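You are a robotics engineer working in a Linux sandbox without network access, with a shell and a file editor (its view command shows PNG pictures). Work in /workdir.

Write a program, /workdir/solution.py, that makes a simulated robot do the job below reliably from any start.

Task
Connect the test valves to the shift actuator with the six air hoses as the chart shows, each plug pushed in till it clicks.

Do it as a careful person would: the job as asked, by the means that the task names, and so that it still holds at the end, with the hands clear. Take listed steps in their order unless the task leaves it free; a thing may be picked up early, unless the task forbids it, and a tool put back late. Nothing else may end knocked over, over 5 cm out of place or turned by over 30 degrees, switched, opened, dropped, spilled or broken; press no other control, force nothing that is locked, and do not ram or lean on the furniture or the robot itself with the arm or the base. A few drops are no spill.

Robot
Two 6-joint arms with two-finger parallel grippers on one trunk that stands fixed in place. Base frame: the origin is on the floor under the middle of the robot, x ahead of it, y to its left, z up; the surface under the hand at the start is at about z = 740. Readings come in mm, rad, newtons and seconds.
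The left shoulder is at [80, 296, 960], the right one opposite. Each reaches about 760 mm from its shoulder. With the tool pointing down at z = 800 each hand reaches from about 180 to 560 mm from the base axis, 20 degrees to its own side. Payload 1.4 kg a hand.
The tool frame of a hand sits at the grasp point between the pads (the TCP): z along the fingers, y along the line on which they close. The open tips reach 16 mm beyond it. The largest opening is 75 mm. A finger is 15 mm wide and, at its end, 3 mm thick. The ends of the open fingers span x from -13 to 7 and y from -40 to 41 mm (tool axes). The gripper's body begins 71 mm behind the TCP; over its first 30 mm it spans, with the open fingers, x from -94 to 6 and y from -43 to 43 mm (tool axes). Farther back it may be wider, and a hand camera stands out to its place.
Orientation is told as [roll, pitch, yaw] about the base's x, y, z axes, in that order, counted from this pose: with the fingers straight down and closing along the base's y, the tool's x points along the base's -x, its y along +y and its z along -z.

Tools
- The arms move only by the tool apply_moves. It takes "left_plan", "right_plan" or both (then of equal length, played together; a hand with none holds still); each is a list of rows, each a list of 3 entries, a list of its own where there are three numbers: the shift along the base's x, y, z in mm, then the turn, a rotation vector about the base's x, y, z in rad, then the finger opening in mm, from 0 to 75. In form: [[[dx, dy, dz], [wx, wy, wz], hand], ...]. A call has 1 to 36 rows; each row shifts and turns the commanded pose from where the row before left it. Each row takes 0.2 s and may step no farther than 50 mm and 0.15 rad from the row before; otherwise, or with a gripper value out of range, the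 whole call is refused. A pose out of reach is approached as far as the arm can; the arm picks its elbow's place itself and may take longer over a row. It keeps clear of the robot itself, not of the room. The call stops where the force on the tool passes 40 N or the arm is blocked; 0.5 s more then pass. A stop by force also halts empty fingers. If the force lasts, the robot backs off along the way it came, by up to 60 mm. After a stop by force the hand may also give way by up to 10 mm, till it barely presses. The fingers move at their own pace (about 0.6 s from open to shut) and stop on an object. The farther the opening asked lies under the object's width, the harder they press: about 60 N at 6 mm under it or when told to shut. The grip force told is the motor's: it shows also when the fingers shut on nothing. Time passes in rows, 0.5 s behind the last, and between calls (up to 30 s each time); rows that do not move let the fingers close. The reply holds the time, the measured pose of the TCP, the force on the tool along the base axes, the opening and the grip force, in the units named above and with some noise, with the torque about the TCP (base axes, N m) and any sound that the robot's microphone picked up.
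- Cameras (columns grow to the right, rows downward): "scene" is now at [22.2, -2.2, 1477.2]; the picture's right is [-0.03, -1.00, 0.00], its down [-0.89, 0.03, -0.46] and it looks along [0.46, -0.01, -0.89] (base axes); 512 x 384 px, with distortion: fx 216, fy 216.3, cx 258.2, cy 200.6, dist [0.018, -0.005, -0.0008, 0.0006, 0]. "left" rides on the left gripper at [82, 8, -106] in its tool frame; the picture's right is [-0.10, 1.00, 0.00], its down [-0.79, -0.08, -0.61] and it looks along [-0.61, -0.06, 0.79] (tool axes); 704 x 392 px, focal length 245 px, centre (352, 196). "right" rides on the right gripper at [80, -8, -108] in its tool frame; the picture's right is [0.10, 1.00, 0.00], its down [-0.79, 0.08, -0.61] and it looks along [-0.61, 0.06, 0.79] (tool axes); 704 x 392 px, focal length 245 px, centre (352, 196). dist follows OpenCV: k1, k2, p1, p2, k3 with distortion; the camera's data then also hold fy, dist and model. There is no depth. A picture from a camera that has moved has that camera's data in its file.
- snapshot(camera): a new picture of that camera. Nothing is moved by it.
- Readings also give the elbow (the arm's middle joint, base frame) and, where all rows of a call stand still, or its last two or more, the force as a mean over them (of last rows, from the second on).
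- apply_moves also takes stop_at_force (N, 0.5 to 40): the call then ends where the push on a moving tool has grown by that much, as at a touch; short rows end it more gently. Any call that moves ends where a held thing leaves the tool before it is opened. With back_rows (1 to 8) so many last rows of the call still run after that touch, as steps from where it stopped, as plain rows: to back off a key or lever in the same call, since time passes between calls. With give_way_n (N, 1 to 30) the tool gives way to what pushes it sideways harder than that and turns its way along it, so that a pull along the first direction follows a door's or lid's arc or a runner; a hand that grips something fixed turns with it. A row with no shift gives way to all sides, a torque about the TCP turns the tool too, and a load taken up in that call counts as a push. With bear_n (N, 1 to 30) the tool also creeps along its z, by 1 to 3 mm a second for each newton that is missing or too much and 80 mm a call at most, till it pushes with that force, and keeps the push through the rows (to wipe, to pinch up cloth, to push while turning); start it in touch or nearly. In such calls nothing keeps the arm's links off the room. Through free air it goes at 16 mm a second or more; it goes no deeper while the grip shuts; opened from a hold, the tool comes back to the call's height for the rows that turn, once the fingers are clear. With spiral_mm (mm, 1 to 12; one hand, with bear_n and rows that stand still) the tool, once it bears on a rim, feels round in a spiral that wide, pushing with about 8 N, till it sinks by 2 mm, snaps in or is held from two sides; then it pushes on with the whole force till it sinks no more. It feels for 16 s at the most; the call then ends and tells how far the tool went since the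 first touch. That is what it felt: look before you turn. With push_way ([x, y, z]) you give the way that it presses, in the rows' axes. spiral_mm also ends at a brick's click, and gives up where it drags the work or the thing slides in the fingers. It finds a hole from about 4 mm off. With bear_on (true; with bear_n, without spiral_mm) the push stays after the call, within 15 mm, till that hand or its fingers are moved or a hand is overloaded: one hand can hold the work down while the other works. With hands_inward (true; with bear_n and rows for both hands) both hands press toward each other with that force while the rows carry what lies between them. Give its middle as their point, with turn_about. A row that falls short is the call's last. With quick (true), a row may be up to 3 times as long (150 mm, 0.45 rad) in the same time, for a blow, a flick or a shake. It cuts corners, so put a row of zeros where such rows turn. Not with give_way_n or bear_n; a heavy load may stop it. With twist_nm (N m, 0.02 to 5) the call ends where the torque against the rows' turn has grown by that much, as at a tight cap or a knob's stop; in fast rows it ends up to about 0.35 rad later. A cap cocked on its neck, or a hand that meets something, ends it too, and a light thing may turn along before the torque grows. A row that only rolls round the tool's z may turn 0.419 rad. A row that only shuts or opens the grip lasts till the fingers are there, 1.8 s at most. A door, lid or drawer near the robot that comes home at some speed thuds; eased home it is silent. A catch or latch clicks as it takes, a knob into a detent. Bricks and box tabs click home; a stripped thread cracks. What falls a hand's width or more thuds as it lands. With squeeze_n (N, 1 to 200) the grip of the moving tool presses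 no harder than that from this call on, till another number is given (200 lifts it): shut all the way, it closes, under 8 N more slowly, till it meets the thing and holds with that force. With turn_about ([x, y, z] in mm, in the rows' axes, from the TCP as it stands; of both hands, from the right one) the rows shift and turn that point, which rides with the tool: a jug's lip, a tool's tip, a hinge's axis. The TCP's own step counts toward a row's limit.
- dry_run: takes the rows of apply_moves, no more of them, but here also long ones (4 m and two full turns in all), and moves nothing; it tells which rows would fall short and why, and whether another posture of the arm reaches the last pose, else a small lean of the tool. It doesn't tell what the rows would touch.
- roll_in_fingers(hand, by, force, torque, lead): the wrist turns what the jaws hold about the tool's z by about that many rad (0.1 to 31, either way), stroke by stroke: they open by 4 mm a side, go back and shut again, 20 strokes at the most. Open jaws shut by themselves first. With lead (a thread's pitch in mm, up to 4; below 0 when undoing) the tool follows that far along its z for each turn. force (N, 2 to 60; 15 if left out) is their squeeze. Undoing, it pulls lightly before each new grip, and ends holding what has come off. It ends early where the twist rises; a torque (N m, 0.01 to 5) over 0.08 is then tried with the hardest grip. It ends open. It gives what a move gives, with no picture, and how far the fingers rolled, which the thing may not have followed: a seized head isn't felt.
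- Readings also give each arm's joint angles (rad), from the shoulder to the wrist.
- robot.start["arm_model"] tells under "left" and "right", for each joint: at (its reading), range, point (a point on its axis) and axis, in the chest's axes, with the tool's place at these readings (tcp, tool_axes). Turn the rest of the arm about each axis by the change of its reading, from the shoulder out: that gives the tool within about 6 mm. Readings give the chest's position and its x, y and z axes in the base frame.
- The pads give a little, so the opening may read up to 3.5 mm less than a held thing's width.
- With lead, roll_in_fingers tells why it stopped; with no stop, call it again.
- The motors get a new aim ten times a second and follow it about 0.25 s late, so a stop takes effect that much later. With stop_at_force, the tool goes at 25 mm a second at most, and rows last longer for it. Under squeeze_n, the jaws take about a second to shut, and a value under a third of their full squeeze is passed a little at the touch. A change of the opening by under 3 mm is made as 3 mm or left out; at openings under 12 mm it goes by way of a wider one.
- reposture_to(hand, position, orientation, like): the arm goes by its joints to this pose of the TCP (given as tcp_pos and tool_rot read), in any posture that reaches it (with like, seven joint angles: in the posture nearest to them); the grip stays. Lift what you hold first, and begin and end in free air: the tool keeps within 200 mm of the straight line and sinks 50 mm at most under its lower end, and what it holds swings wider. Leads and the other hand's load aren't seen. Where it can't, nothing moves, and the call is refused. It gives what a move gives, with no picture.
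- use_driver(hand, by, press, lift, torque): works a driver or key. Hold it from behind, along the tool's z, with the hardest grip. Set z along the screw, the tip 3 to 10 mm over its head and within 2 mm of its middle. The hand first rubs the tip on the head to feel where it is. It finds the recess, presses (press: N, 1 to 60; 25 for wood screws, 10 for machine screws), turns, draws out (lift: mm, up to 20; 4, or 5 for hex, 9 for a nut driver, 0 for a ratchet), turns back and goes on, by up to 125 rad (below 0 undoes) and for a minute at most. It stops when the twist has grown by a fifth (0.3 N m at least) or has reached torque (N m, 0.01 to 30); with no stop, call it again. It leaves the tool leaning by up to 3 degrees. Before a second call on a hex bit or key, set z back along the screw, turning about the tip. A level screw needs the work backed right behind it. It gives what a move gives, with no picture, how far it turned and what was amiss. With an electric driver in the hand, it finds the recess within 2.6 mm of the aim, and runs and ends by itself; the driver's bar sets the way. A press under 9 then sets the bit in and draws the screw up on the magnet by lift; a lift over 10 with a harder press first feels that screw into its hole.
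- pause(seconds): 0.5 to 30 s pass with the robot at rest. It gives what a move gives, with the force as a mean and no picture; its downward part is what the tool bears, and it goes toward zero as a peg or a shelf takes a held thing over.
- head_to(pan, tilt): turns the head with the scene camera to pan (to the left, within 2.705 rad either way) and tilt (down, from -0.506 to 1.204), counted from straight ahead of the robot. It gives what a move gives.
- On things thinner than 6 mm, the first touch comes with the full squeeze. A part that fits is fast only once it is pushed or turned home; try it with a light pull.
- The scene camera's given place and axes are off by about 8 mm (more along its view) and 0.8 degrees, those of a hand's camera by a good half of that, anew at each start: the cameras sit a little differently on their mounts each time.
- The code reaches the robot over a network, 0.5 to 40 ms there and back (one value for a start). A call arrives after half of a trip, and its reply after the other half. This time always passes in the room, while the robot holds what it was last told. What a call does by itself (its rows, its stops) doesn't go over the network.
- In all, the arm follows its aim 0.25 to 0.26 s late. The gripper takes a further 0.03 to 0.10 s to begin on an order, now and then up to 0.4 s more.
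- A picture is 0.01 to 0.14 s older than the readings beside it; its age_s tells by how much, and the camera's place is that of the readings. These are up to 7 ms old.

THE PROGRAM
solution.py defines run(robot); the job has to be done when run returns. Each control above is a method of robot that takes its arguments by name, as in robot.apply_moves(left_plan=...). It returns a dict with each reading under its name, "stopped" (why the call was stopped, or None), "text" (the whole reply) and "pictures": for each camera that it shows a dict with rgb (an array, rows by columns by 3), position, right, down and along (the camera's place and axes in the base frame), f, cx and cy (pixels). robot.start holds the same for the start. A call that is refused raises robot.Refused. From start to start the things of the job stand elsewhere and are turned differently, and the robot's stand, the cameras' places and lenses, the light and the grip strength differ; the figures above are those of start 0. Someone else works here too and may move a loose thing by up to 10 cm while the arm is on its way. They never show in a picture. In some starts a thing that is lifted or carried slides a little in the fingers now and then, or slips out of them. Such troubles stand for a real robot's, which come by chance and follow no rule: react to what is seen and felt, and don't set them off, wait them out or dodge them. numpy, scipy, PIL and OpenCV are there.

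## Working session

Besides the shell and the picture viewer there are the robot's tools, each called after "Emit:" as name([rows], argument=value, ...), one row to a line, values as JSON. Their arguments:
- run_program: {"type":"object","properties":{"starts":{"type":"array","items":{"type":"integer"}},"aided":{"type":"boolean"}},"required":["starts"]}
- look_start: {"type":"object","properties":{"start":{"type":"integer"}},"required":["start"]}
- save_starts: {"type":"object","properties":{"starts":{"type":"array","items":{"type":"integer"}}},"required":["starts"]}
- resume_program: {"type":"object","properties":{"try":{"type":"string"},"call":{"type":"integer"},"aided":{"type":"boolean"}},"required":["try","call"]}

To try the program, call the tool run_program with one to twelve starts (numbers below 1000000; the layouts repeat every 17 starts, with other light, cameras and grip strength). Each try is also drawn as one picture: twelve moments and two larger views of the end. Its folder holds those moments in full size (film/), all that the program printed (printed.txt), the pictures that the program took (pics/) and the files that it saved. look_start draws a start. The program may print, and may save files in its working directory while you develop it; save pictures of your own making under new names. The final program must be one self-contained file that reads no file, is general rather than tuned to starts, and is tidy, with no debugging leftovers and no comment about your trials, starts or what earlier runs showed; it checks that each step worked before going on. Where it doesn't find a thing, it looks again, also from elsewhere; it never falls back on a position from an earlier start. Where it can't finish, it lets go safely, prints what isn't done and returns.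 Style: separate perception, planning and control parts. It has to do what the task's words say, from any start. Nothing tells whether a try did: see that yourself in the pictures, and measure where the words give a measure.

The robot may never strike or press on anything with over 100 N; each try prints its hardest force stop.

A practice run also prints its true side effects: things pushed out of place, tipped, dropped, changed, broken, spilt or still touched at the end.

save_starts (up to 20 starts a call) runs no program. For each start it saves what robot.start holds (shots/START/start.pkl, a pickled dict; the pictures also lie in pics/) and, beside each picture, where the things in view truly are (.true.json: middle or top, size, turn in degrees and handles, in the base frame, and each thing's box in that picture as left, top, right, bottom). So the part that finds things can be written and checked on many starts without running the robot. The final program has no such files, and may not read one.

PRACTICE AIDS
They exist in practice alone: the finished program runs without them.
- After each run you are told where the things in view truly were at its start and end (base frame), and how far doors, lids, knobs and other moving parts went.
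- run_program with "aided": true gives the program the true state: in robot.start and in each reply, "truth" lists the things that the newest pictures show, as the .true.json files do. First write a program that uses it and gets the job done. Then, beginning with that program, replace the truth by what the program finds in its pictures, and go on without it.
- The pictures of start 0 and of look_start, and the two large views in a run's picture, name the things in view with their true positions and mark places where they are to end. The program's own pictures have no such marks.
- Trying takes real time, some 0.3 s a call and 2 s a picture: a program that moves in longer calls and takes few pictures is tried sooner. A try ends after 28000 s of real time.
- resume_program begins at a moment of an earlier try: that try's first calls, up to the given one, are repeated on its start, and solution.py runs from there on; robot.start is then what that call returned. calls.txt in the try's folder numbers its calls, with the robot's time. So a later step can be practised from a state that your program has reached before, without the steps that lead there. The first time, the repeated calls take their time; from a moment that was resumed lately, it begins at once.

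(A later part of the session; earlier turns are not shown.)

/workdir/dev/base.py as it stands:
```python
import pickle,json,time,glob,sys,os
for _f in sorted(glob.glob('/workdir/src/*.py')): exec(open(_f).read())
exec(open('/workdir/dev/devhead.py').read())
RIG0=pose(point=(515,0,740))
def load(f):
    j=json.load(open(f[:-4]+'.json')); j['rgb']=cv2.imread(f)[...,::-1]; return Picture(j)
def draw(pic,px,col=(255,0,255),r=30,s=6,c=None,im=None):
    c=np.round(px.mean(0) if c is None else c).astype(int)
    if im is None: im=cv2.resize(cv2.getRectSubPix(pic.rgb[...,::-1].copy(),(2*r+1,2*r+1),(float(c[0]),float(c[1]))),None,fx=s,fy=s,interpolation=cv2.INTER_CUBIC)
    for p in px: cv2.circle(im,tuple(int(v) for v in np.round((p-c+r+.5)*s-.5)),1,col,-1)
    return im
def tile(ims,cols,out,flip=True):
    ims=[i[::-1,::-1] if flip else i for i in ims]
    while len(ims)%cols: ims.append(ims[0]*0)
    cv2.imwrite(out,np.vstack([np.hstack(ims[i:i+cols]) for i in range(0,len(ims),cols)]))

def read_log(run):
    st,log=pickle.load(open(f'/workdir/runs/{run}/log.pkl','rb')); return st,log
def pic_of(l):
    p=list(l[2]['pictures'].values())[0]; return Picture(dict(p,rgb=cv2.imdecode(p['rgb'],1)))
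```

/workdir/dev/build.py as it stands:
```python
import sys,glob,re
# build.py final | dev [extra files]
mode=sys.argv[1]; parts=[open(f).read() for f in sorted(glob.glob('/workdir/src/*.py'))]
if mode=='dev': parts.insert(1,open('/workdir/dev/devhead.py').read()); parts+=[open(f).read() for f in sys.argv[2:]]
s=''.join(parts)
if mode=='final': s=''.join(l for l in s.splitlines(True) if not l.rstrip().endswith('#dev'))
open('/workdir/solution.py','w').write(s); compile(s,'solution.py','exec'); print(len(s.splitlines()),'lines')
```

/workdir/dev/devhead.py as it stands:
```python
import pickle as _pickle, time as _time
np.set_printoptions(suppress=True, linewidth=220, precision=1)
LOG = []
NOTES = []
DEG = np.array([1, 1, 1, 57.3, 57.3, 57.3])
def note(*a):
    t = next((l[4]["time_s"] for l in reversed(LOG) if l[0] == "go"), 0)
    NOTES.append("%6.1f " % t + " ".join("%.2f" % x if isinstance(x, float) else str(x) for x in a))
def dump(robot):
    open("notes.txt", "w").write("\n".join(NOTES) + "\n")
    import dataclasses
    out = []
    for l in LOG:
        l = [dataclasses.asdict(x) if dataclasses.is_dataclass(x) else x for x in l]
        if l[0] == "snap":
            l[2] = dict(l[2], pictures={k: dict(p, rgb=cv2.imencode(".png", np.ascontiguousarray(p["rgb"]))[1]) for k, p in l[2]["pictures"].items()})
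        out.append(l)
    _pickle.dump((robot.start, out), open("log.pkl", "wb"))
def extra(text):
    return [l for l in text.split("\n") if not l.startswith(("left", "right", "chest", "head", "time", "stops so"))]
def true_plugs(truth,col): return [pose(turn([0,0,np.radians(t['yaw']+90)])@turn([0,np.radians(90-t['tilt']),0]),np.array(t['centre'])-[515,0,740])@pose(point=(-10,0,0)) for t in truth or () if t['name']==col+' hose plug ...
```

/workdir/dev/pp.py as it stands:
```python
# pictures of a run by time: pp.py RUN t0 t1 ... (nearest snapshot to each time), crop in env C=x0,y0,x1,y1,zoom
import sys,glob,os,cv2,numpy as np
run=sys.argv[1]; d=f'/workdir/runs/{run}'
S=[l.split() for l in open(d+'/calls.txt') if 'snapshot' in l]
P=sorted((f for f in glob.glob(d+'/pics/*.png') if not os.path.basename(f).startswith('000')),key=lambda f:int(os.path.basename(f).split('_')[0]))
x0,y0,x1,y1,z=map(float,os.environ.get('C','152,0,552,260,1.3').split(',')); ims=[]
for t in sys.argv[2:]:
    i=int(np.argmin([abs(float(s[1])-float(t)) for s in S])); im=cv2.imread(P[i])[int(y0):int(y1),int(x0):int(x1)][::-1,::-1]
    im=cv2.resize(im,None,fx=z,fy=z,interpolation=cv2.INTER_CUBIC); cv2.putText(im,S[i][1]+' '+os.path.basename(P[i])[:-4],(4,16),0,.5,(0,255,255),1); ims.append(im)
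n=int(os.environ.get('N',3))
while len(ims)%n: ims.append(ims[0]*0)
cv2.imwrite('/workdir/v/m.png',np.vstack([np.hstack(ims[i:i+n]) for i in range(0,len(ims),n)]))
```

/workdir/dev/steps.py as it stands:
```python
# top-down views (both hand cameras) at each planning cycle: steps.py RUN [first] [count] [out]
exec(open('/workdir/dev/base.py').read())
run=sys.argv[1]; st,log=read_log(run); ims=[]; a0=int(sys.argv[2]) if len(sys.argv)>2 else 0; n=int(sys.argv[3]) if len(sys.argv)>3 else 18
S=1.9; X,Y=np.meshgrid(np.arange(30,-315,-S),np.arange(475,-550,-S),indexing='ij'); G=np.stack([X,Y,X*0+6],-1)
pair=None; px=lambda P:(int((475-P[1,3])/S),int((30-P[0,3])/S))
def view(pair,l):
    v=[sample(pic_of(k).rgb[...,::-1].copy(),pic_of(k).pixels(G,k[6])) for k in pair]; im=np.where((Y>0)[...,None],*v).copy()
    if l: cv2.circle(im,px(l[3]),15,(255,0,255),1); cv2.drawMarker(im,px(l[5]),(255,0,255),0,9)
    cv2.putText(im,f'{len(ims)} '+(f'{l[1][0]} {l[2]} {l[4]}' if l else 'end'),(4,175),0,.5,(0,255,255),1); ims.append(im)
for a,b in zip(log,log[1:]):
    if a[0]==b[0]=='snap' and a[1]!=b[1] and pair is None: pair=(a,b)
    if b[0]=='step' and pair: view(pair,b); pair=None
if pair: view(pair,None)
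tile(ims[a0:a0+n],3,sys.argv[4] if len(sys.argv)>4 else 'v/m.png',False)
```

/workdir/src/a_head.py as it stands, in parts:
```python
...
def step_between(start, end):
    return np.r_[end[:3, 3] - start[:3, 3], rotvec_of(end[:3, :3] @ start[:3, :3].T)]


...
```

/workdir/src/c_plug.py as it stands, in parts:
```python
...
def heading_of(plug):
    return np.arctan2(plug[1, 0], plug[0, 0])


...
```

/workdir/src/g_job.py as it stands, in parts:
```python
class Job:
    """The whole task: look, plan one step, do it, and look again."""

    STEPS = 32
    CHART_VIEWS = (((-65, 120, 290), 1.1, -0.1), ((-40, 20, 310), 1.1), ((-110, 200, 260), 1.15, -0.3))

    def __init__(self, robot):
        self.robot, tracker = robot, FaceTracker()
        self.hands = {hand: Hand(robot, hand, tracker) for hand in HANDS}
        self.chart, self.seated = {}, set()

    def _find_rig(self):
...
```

```bash
cd /workdir && python dev/steps.py 028_start5 0 12 2>/dev/null; awk '$1>=788 && $1<=905' runs/028_start5/notes.txt | grep -v " look " | cut -c1-260
```

```text
 788.6 loose 1 [('red', [-29, 356], 12, 0.89, None), ('green', [-78, -34], 4, 0.81, None), ('yellow', [-57, -72], 20, 0.81, None), ('blue', [-34, 102], 63, 0.43, None)]
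 788.6 plan 6.91 Yl130 Gl210 Br-51 Rr-89
 788.6 STEP left yellow [-56.5 -72.5] 130.00 [-17. 130.] (0.55, 0, False)
 798.7 hover 0.97 cover None [] [-0.1  0.5 -1.1 -0.   0.  -0.7] [ 0.8  0.5 -0.6 -0.1  0.3 -0.4]
 801.8 near 1.00 [ 0.  -0.   0.6 -0.   0.1  0.2] [ 0.9  0.4 -0.  -0.1  0.3 -0.2] tool [ 1.2 -2.9 -1.1 -1.   0.5 -0.3]
 804.4 down 0 [-3.   0.4  1.3  0.1 -0.1 -0.5]
 805.8 width 14.80
 809.5 held 0.92 tip [-20.3 130.9  43. ] axis [ 0.2 -1.1] grip [-6.3  0.2 13.3] [ 0.7 -0.2 -0.4  0.4  1.1  0.2] F [-2.9  0.7  1.8] 14.80 0 free [ 9.2 -3.8  2.7] 
 812.1 approach [ 2.2 -0.7  3.6] [-0.5 -5.9 -4.4  1.  -1.2 -6.7]
 812.1 held 0.91 tip [ -6.6 130.9  38.2] axis [ 0.2 -0.3] grip [-6.2  0.2 13.3] [ 1.4 -0.2 -0.6  0.1  0.3  0.2] F [-3.5  0.9  1.2] 14.80 0 free [ 9.2 -4.2  2. ] 
 814.7 approach [ 2.7 -0.6  2.4] [ -2.   -0.1 -10.1   5.8  -0.4   6.4]
 814.7 held 0.89 tip [ -7.  130.6  38.8] axis [ 0.  -0.3] grip [-6.2  0.3 13.3] [ 1.   0.6 -0.1  0.3  0.3  0. ] F [-3.5  0.6  0.9] 14.80 0 free [ 9.1 -4.1  1.9] 
 817.5 approach [-0.3 -0.8  0.2] [ 1.7 -1.2  2.1 -2.8 -0.6  0.5]
 817.5 held 0.86 tip [ -3.9 130.9  41.6] axis [-0.1 -0. ] grip [-6.2  0.2 13.4] [ 1.1 -0.1 -0.2  0.1  1.  -0.1] F [-3.8  0.4  0.5] 14.80 0 free [ 8.8 -4.2  1.7] 
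 819.8 touch (0, 0) [ 0.3 -0.1  0.7] [  3.4 129.9  39.2]
 821.2 held 0.83 tip [  9.  129.7  39.5] axis [-0.5 -0.5] grip [-6.2  0.2 13.1] [ 1.  -0.2 -0.2 -0.1  0.5  0.5] F [-12.6   1.5   1. ] 14.80 0 free [ 8.3 -4.1  2. ] 
 823.7 pushed 0.00 [-0.3  0.6  0.6] 1
 831.9 loose 0 [('green', [-78, -34], 5, 0.76, None), ('red', [-28, 356], 12, 0.74, None)]
 838.5 loose 1 [('red', [-29, 356], 12, 0.9, None), ('green', [-79, -34], 3, 0.87, None), ('blue', [-34, 103], 65, 0.38, None)]
 847.4 loose 2 [('red', [-29, 356], 12, 0.9, None), ('green', [-79, -34], 3, 0.87, None), ('blue', [-36, 108], 60, 0.42, None)]
 847.4 plan 4.51 Gl210 Br-51 Rr-89
 847.4 STEP left green [-78.7 -33.8] 210.00 [-17. 210.] (0.55, 0, False)
 854.4 hover 0.95 cover None [] [ 0.1  0.3 -0.3 -0.   0.3 -0. ] [ 0.3  0.  -0.5 -0.   0.4  0.3]
 857.8 near 0.72 [ 0.  -0.2  0.  -0.   0.1  0.3] [ 0.4 -0.2 -0.5 -0.   0.5  0.6] tool [ 0.4 -4.6 -0.9 -0.7 -0.1 -0.5]
 861.4 down 0 [ 0.4  1.1  0.9 -0.3  0.   0.2]
 862.7 width 14.80
 866.7 held 0.96 tip [-17.8 209.   47.9] axis [ 0.2 -0.8] grip [-9.6  0.4 12.2] [ 0.2 -0.1  0.3 -0.4  0.8  0.2] F [-4.1  0.5  0.2] 14.80 0 free [ 9.9 -1.3  0. ] 
 869.5 approach [ 0.8  0.4 -0.2] [ 0.2  1.7 -0.7 -3.1  4.   1. ]
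 869.5 held 0.95 tip [ -4.6 209.4  41.9] axis [-0.1 -0.3] grip [-9.5  0.4 12.2] [ 0.4  0.4  0.2 -0.2  1.3 -0.1] F [-4.   0.   0.6] 14.80 0 free [ 9.8 -1.7  0.2] 
 871.6 touch (0, 0) [-0.3 -0.  -0.7] [  2.  209.6  38.4]
 872.9 held 0.94 tip [  5.2 210.   39.8] axis [-0.2 -1.3] grip [-9.5  0.4 12.1] [ 0.2  0.1  0.5  0.2  1.3 -0.2] F [-12.5   0.4   1.5] 14.80 0 free [ 9.7 -1.3 -0. ] 
 875.2 pushed 0.00 [ 0.  -0.7  0.8] 1
 883.6 loose 0 [('red', [-28, 356], 12, 0.71, None)]
 889.9 loose 1 [('red', [-29, 356], 12, 0.9, None), ('blue', [-34, 103], 65, 0.37, None)]
 897.2 loose 2 [('red', [-29, 356], 12, 0.9, None), ('blue', [-34, 103], 65, 0.37, None)]
 904.5 loose 3 [('red', [-29, 356], 12, 0.9, None), ('blue', [-28, 101], 36, 0.46, None)]
 904.5 plan 4.21 Rr-89 Br-51
 904.5 STEP left red [-28.7 356.1] -89.00 [-17. -89.] (0.55, 0, False)
```

View /workdir/v/m.png

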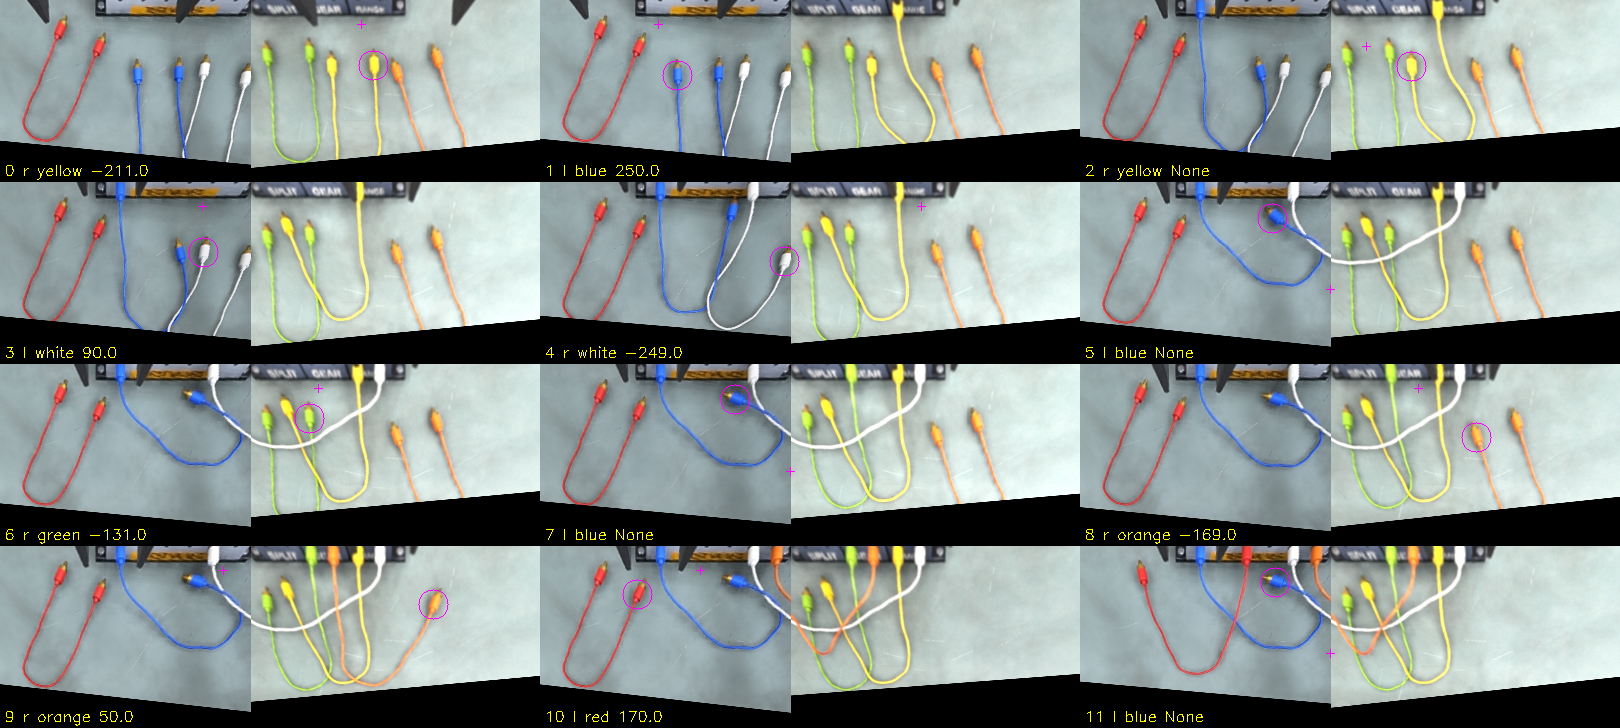

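```bash
cd /workdir && cat > dev/tr.py <<'EOF'
# true poses of plugs of a colour over time: tr.py RUN colour [t0 t1]
exec(open('/workdir/dev/base.py').read())
st,log=read_log(sys.argv[1]); col=sys.argv[2]; t0,t1=map(float,sys.argv[3:5]) if len(sys.argv)>3 else (0,1e9); last=[]
for l in log:
    if l[0]=='snap' and t0<=l[2]['time_s']<=t1:
        P=true_plugs(l[2].get('truth'),col)
        new=[p for p in P if all(np.abs(step_between(p,q)*DEG).max()>3 for q in last)]
        if new: print('%6.1f'%l[2]['time_s'],l[1][0],' | '.join(f"{p[:3,3].round()} h{heading_of(p)*57.3:.0f} up{np.arcsin(p[2,0])*57.3:.0f}" for p in P)); last=P if len(P)==2 else (P+last)[:2]
EOF
python dev/tr.py 028_start5 blue 100 1300 2>/dev/null | head -50; python dev/tr.py 028_start5 yellow 780 1300 2>/dev/null; C=152,0,552,260,1.3 python dev/pp.py 028_start5 194 238 246 252 320 540 1235 1245 1262
```

```text
(no output)
```

View /workdir/v/m.png

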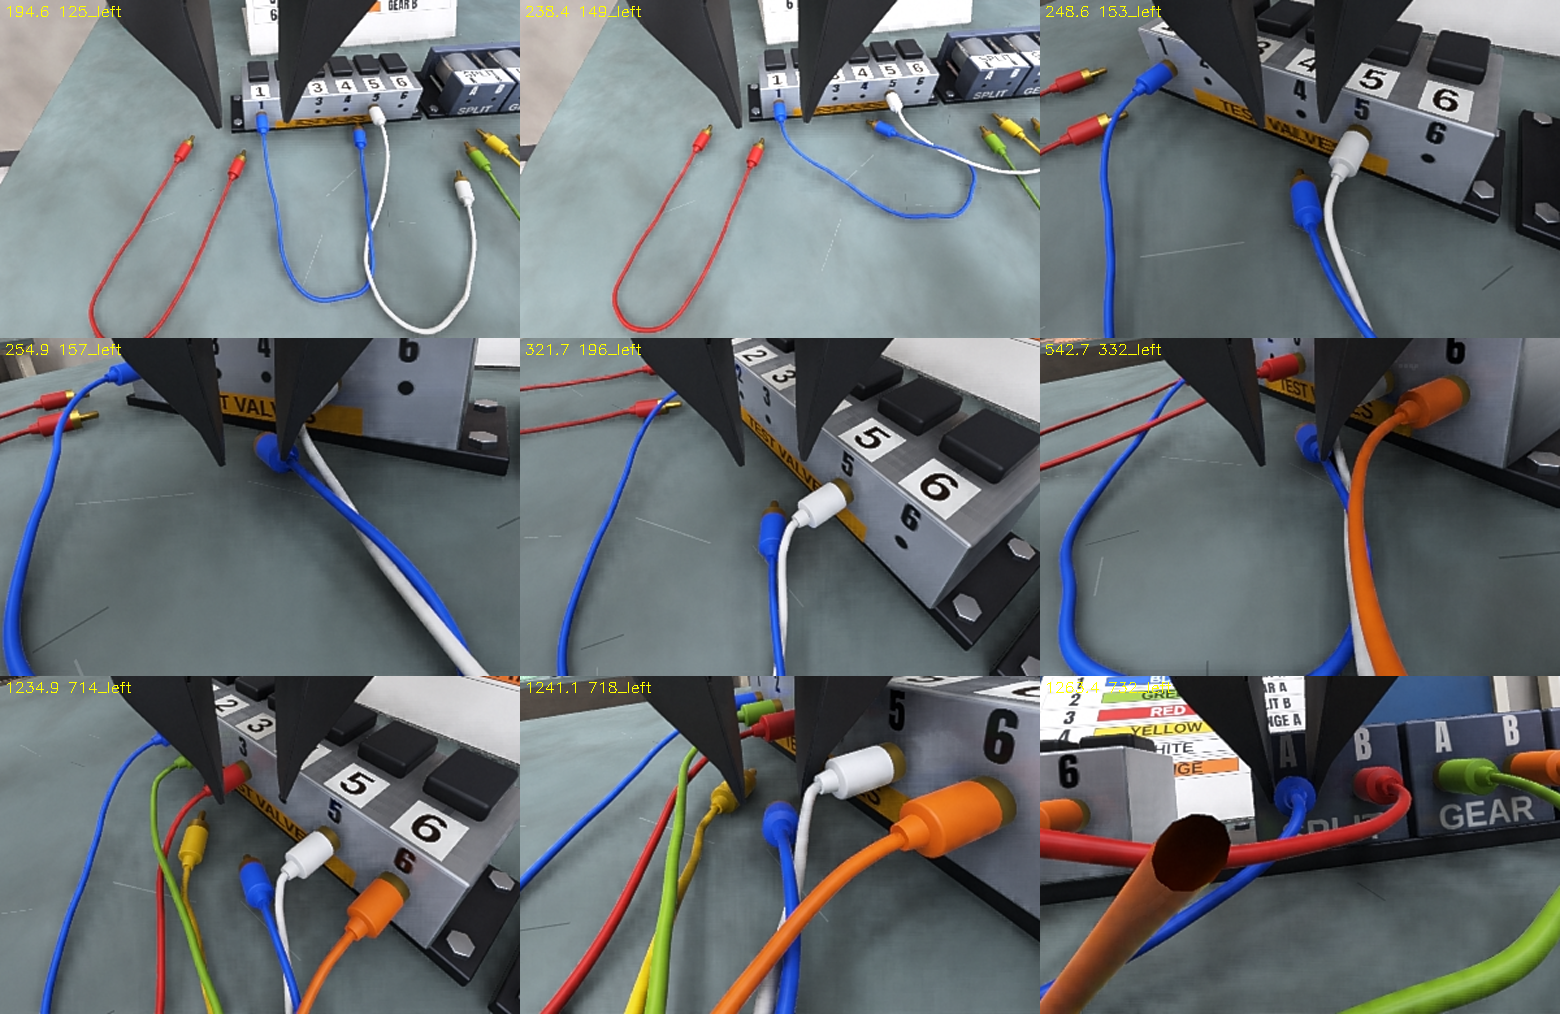

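```bash
cd /workdir && python dev/tr.py 028_start5 blue 100 1300 2>&1 | tail -5; python - <<'EOF'
exec(open('/workdir/dev/base.py').read())
st,log=read_log('028_start5')
l=[l for l in log if l[0]=='snap'][20]
print(l[2].keys()); print(l[2].get('truth')[:2])
EOF
```

```text
Traceback (most recent call last):
  File "/workdir/dev/tr.py", line 5, in <module>
    if l[0]=='snap' and t0<=l[2]['time_s']<=t1:
                            ~~~~^^^^^^^^^^
KeyError: 'time_s'
dict_keys(['stopped', 'text', 'taken', 'truth', 'pictures'])
[{'name': 'blue air hose', 'centre': [285.0, 169.0, 744.0], 'corners': [[218.0, 128.0, 742.0], [389.0, 137.0, 748.0], [386.0, 214.0, 748.0], [208.0, 190.0, 742.0]], 'top_z': 748.0}, {'name': 'blue hose plug', 'centre': [411.0, 215.0, 748.0], 'size': [16.0, 16.0, 42.0], 'yaw': -87.0, 'tilt': 90, 'foot_top_z': [740.0, 756.0]}]
```

```bash
cd /workdir && cat > dev/tr.py <<'EOF'
# true poses of plugs of a colour over time: tr.py RUN colour [t0 t1]
exec(open('/workdir/dev/base.py').read())
st,log=read_log(sys.argv[1]); col=sys.argv[2]; t0,t1=map(float,sys.argv[3:5]) if len(sys.argv)>3 else (0,1e9); last=[]; t=0
for l in log:
    if l[0]=='go': t=l[4]['time_s']
    if l[0]=='snap' and t0<=t<=t1:
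        P=true_plugs(l[2].get('truth'),col)
        new=[p for p in P if all(np.abs(step_between(p,q)*DEG).max()>3 for q in last)]
        if new: print('%6.1f'%t,l[1][0],' | '.join(f"{p[:3,3].round()} h{heading_of(p)*57.3:.0f} up{np.arcsin(p[2,0])*57.3:.0f}" for p in P)); last=P if len(P)==2 else (P+last)[:2]
EOF
python dev/tr.py 028_start5 blue 100 1300 2>/dev/null | head -30; python dev/tr.py 028_start5 yellow 780 1300 2>/dev/null; awk '$1>=967 && $1<=1300' runs/028_start5/notes.txt | grep -E "STEP|TROUBLE|down|width|hover" | cut -c1-200 | head -50
```

```text
 101.1 l [-114.  214.    8.] h3 up0 | [-111.  137.    8.] h-1 up0
 112.0 l [-45. 248.  50.] h-1 up1 | [-109.  134.    8.] h12 up0
 114.6 l [-36. 249.  42.] h0 up0 | [-109.  134.    8.] h13 up0
 118.1 l [-23. 250.  40.] h0 up-1 | [-109.  134.    8.] h13 up0
 126.3 l [-17. 250.  40.] h0 up1 | [-109.  134.    8.] h14 up0
 174.1 l [-17. 250.  40.] h0 up1 | [-51. 116.   9.] h-2 up-3
 176.8 l [-17. 250.  40.] h0 up1 | [-42. 114.   8.] h-6 up0
 179.3 l [-17. 250.  40.] h0 up0 | [-39. 114.   8.] h-8 up0
 185.7 l [-17. 250.  40.] h0 up0 | [-30. 112.   8.] h-12 up0
 221.4 r [-17. 250.  40.] h0 up0 | [-37. 102.  12.] h36 up-12
 223.8 r [-17. 250.  40.] h0 up0 | [-40. 103.  12.] h43 up-14
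 227.8 r [-17. 250.  40.] h0 up0 | [-40. 104.  13.] h48 up-15
 254.8 l [-17. 250.  40.] h0 up0 | [-37. 102.  11.] h53 up-11
 283.4 r [-17. 250.  40.] h0 up0 | [-41. 104.  13.] h59 up-15
 516.4 l [-17. 250.  40.] h0 up0 | [-41. 103.  10.] h61 up-7
 528.6 l [-17. 250.  40.] h0 up0 | [-43. 104.  13.] h60 up-15
 542.7 l [-17. 250.  40.] h0 up0 | [-39. 105.  10.] h66 up-7
 555.3 l [-17. 250.  40.] h0 up0 | [-38. 104.  13.] h59 up-16
 592.1 l [-17. 250.  40.] h0 up0 | [-44. 104.  13.] h68 up-18
 606.4 l [-17. 250.  40.] h0 up0 | [-34. 102.  12.] h62 up-14
 619.4 l [-17. 250.  40.] h0 up0 | [-39. 105.  13.] h60 up-17
 643.9 l [-17. 250.  40.] h0 up0 | [-38. 103.  12.] h61 up-13
 656.0 l [-17. 250.  40.] h0 up0 | [-41. 103.  13.] h65 up-20
 680.9 l [-17. 250.  40.] h0 up0 | [-45. 104.  13.] h71 up-19
 697.0 l [-17. 250.  40.] h0 up0 | [-42. 108.  11.] h73 up-9
 707.8 l [-17. 250.  40.] h0 up0 | [-44. 107.  13.] h68 up-15
 727.6 l [-17. 250.  40.] h0 up0 | [-33. 103.  12.] h59 up-13
 742.8 l [-17. 250.  40.] h0 up0 | [-38. 105.  13.] h59 up-16
 981.9 l [-17. 250.  40.] h0 up0 | [-36. 101.  13.] h58 up-16
1000.3 l [-17. 250.  40.] h0 up0 | [-37. 103.  13.] h62 up-19
 781.3 l [-57. -72.   8.] h20 up0 | [ -17. -211.   40.] h0 up1
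 809.5 l [-52. 131.  44.] h0 up0 | [ -17. -211.   40.] h0 up1
 812.1 l [-39. 131.  39.] h0 up0 | [ -17. -211.   40.] h0 up1
 817.5 l [-36. 131.  42.] h0 up1 | [ -17. -211.   40.] h0 up1
 821.2 l [-23. 130.  40.] h-1 up0 | [ -17. -211.   40.] h0 up1
 831.9 l [-17. 130.  40.] h0 up1 | [ -17. -211.   40.] h0 up1
 981.9 l [-18. 132.  40.] h-6 up0 | [ -17. -211.   40.] h0 up1
1000.3 l [-26. 132.  39.] h-3 up2 | [ -17. -211.   40.] h0 up1
1035.5 r [-54. 161.   8.] h46 up0 | [ -17. -211.   40.] h0 up1
1251.7 l [-59. 146.   9.] h54 up-3 | [ -17. -211.   40.] h0 up1
1254.8 l [-59. 148.   8.] h50 up0 | [ -17. -211.   40.] h0 up1
1270.2 l [-59. 147.   8.] h53 up0 | [ -17. -211.   40.] h0 up1
1277.4 l [-59. 148.   8.] h50 up0 | [ -17. -211.   40.] h0 up1
1291.5 l [-62. 145.   8.] h46 up0 | [ -17. -211.   40.] h0 up1
 967.0 STEP left blue [-28.7  99.6] -51.00 [-17. -51.] (0.55, 0, False)
 975.1 hover 0.71 cover None [(0, 0), (0, 11), (12, 0)] [-5.6  5.3 -1.5 -0.3  0.4 15.9] [  1.9   2.9  -6.3  15.3 -10.4  -2.4]
 986.3 down 22 [-13.    8.   -8.4  -1.5  -2.3   2.2]
 986.3 TROUBLE something is in the fingers' way
1021.0 STEP right blue [-33.  109.8] -51.00 [-17. -51.] (0.55, 0, False)
1029.2 hover 0.41 cover None [(22, 0), (12, 11), (0, 11)] [-6.7  0.6  0.  -0.2  0.1 12. ] [-2.3  7.8 -6.3 16.6 -8.   4.8]
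1039.7 down 22 [-18.5   2.8   2.2  -0.1  -3.7  -1.6]
1039.7 TROUBLE something is in the fingers' way
1061.8 STEP right blue [-33.6  94.8] -51.00 [-17. -51.] (0.55, 0, False)
1067.7 hover 0.46 cover None [(12, 0), (0, 0), (22, 0)] [-5.9 18.6 -1.7 -0.1  0.  -2.2] [-2.2 10.7 -7.3 18.6 -7.3 10.9]
1077.5 down 0 [ -4.6   3.2 -20.2  -0.9   1.7   1. ]
1077.5 TROUBLE something is in the fingers' way
1086.7 STEP left blue [-41.  109.9] -51.00 [-17. -51.] (0.55, 0, False)
1094.9 hover 0.78 cover None [(0, 0), (0, 11), (12, 0)] [-1.4 -0.3 -0.4 -0.4  0.1  8.4] [ 2.1  2.3 -5.9 18.1 -6.9  2.6]
1105.0 down 12 [-4.7 12.1 -7.6 -2.4 -0.4  2. ]
1105.0 TROUBLE something is in the fingers' way
1115.2 STEP left blue [-38.9 110.7] -51.00 [-17. -51.] (0.55, 0, False)
1123.8 hover 0.85 cover None [(0, 0), (0, 11), (12, 0)] [-4.8 -2.6 -0.1 -0.5  0.2 10.8] [-2.1 -0.  -4.7 14.2 -5.9 -0.5]
1133.9 down -12 [  7.9   9.5 -13.5  -1.3   2.1   2.4]
1133.9 TROUBLE something is in the fingers' way
1143.9 STEP right blue [-38.7 111.4] -51.00 [-17. -51.] (0.55, 0, False)
1152.0 hover 0.62 cover None [(0, 0), (0, 11), (12, 0)] [-8.2  4.5 -0.9  0.3 -0.2  1. ] [ -5.5   8.8  -5.9  16.3  -8.1 -10.5]
1160.9 down 0 [ -2.5   6.3 -11.   -1.1   1.    0.4]
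1160.9 TROUBLE something is in the fingers' way
1171.1 STEP left blue [-38.9 111.3] -51.00 [-17. -51.] (0.55, 0, False)
1179.3 hover 0.81 cover None [(0, 0), (0, 11), (12, 0)] [-1.9 -1.1  0.1 -0.2  0.1  0.2] [ 0.6  2.3 -4.7 13.4 -5.4 -2.5]
1189.6 down 0 [ 0.8 10.4 -8.  -1.7  0.3  2.1]
1189.6 TROUBLE something is in the fingers' way
1199.4 STEP right blue [-32.7 106.5] -51.00 [-17. -51.] (0.55, 0, False)
1207.9 hover 0.45 cover None [(0, -11), (-12, 11), (-12, -11)] [ -9.3  11.2   0.1   0.4  -0.2 -15.6] [-4.5 11.2 -4.9 13.4 -8.2 -7. ]
1217.8 down -12 [  6.    3.3 -21.8  -0.5   4.4   0.9]
1217.8 TROUBLE something is in the fingers' way
1227.0 STEP left blue [-39.  110.8] -51.00 [-17. -51.] (0.55, 0, False)
1234.9 hover 0.63 cover None [(0, 0), (0, 11), (12, 0)] [-3.3 -3.1 -0.5 -0.5  0.2 15.8] [-0.1  0.4 -7.2 20.1 -7.   1.5]
1245.2 down 22 [-7.6  9.4  4.  -2.  -1.5  0.9]
1246.5 width 15.80
1277.4 TROUBLE the plug has slipped in the fingers
```

```bash
cd /workdir && sed -i 's/STEPS = 32/STEPS = 22/' src/g_job.py && python dev/build.py dev && cp -r src dev/src_029
```

```text
1649 lines
```

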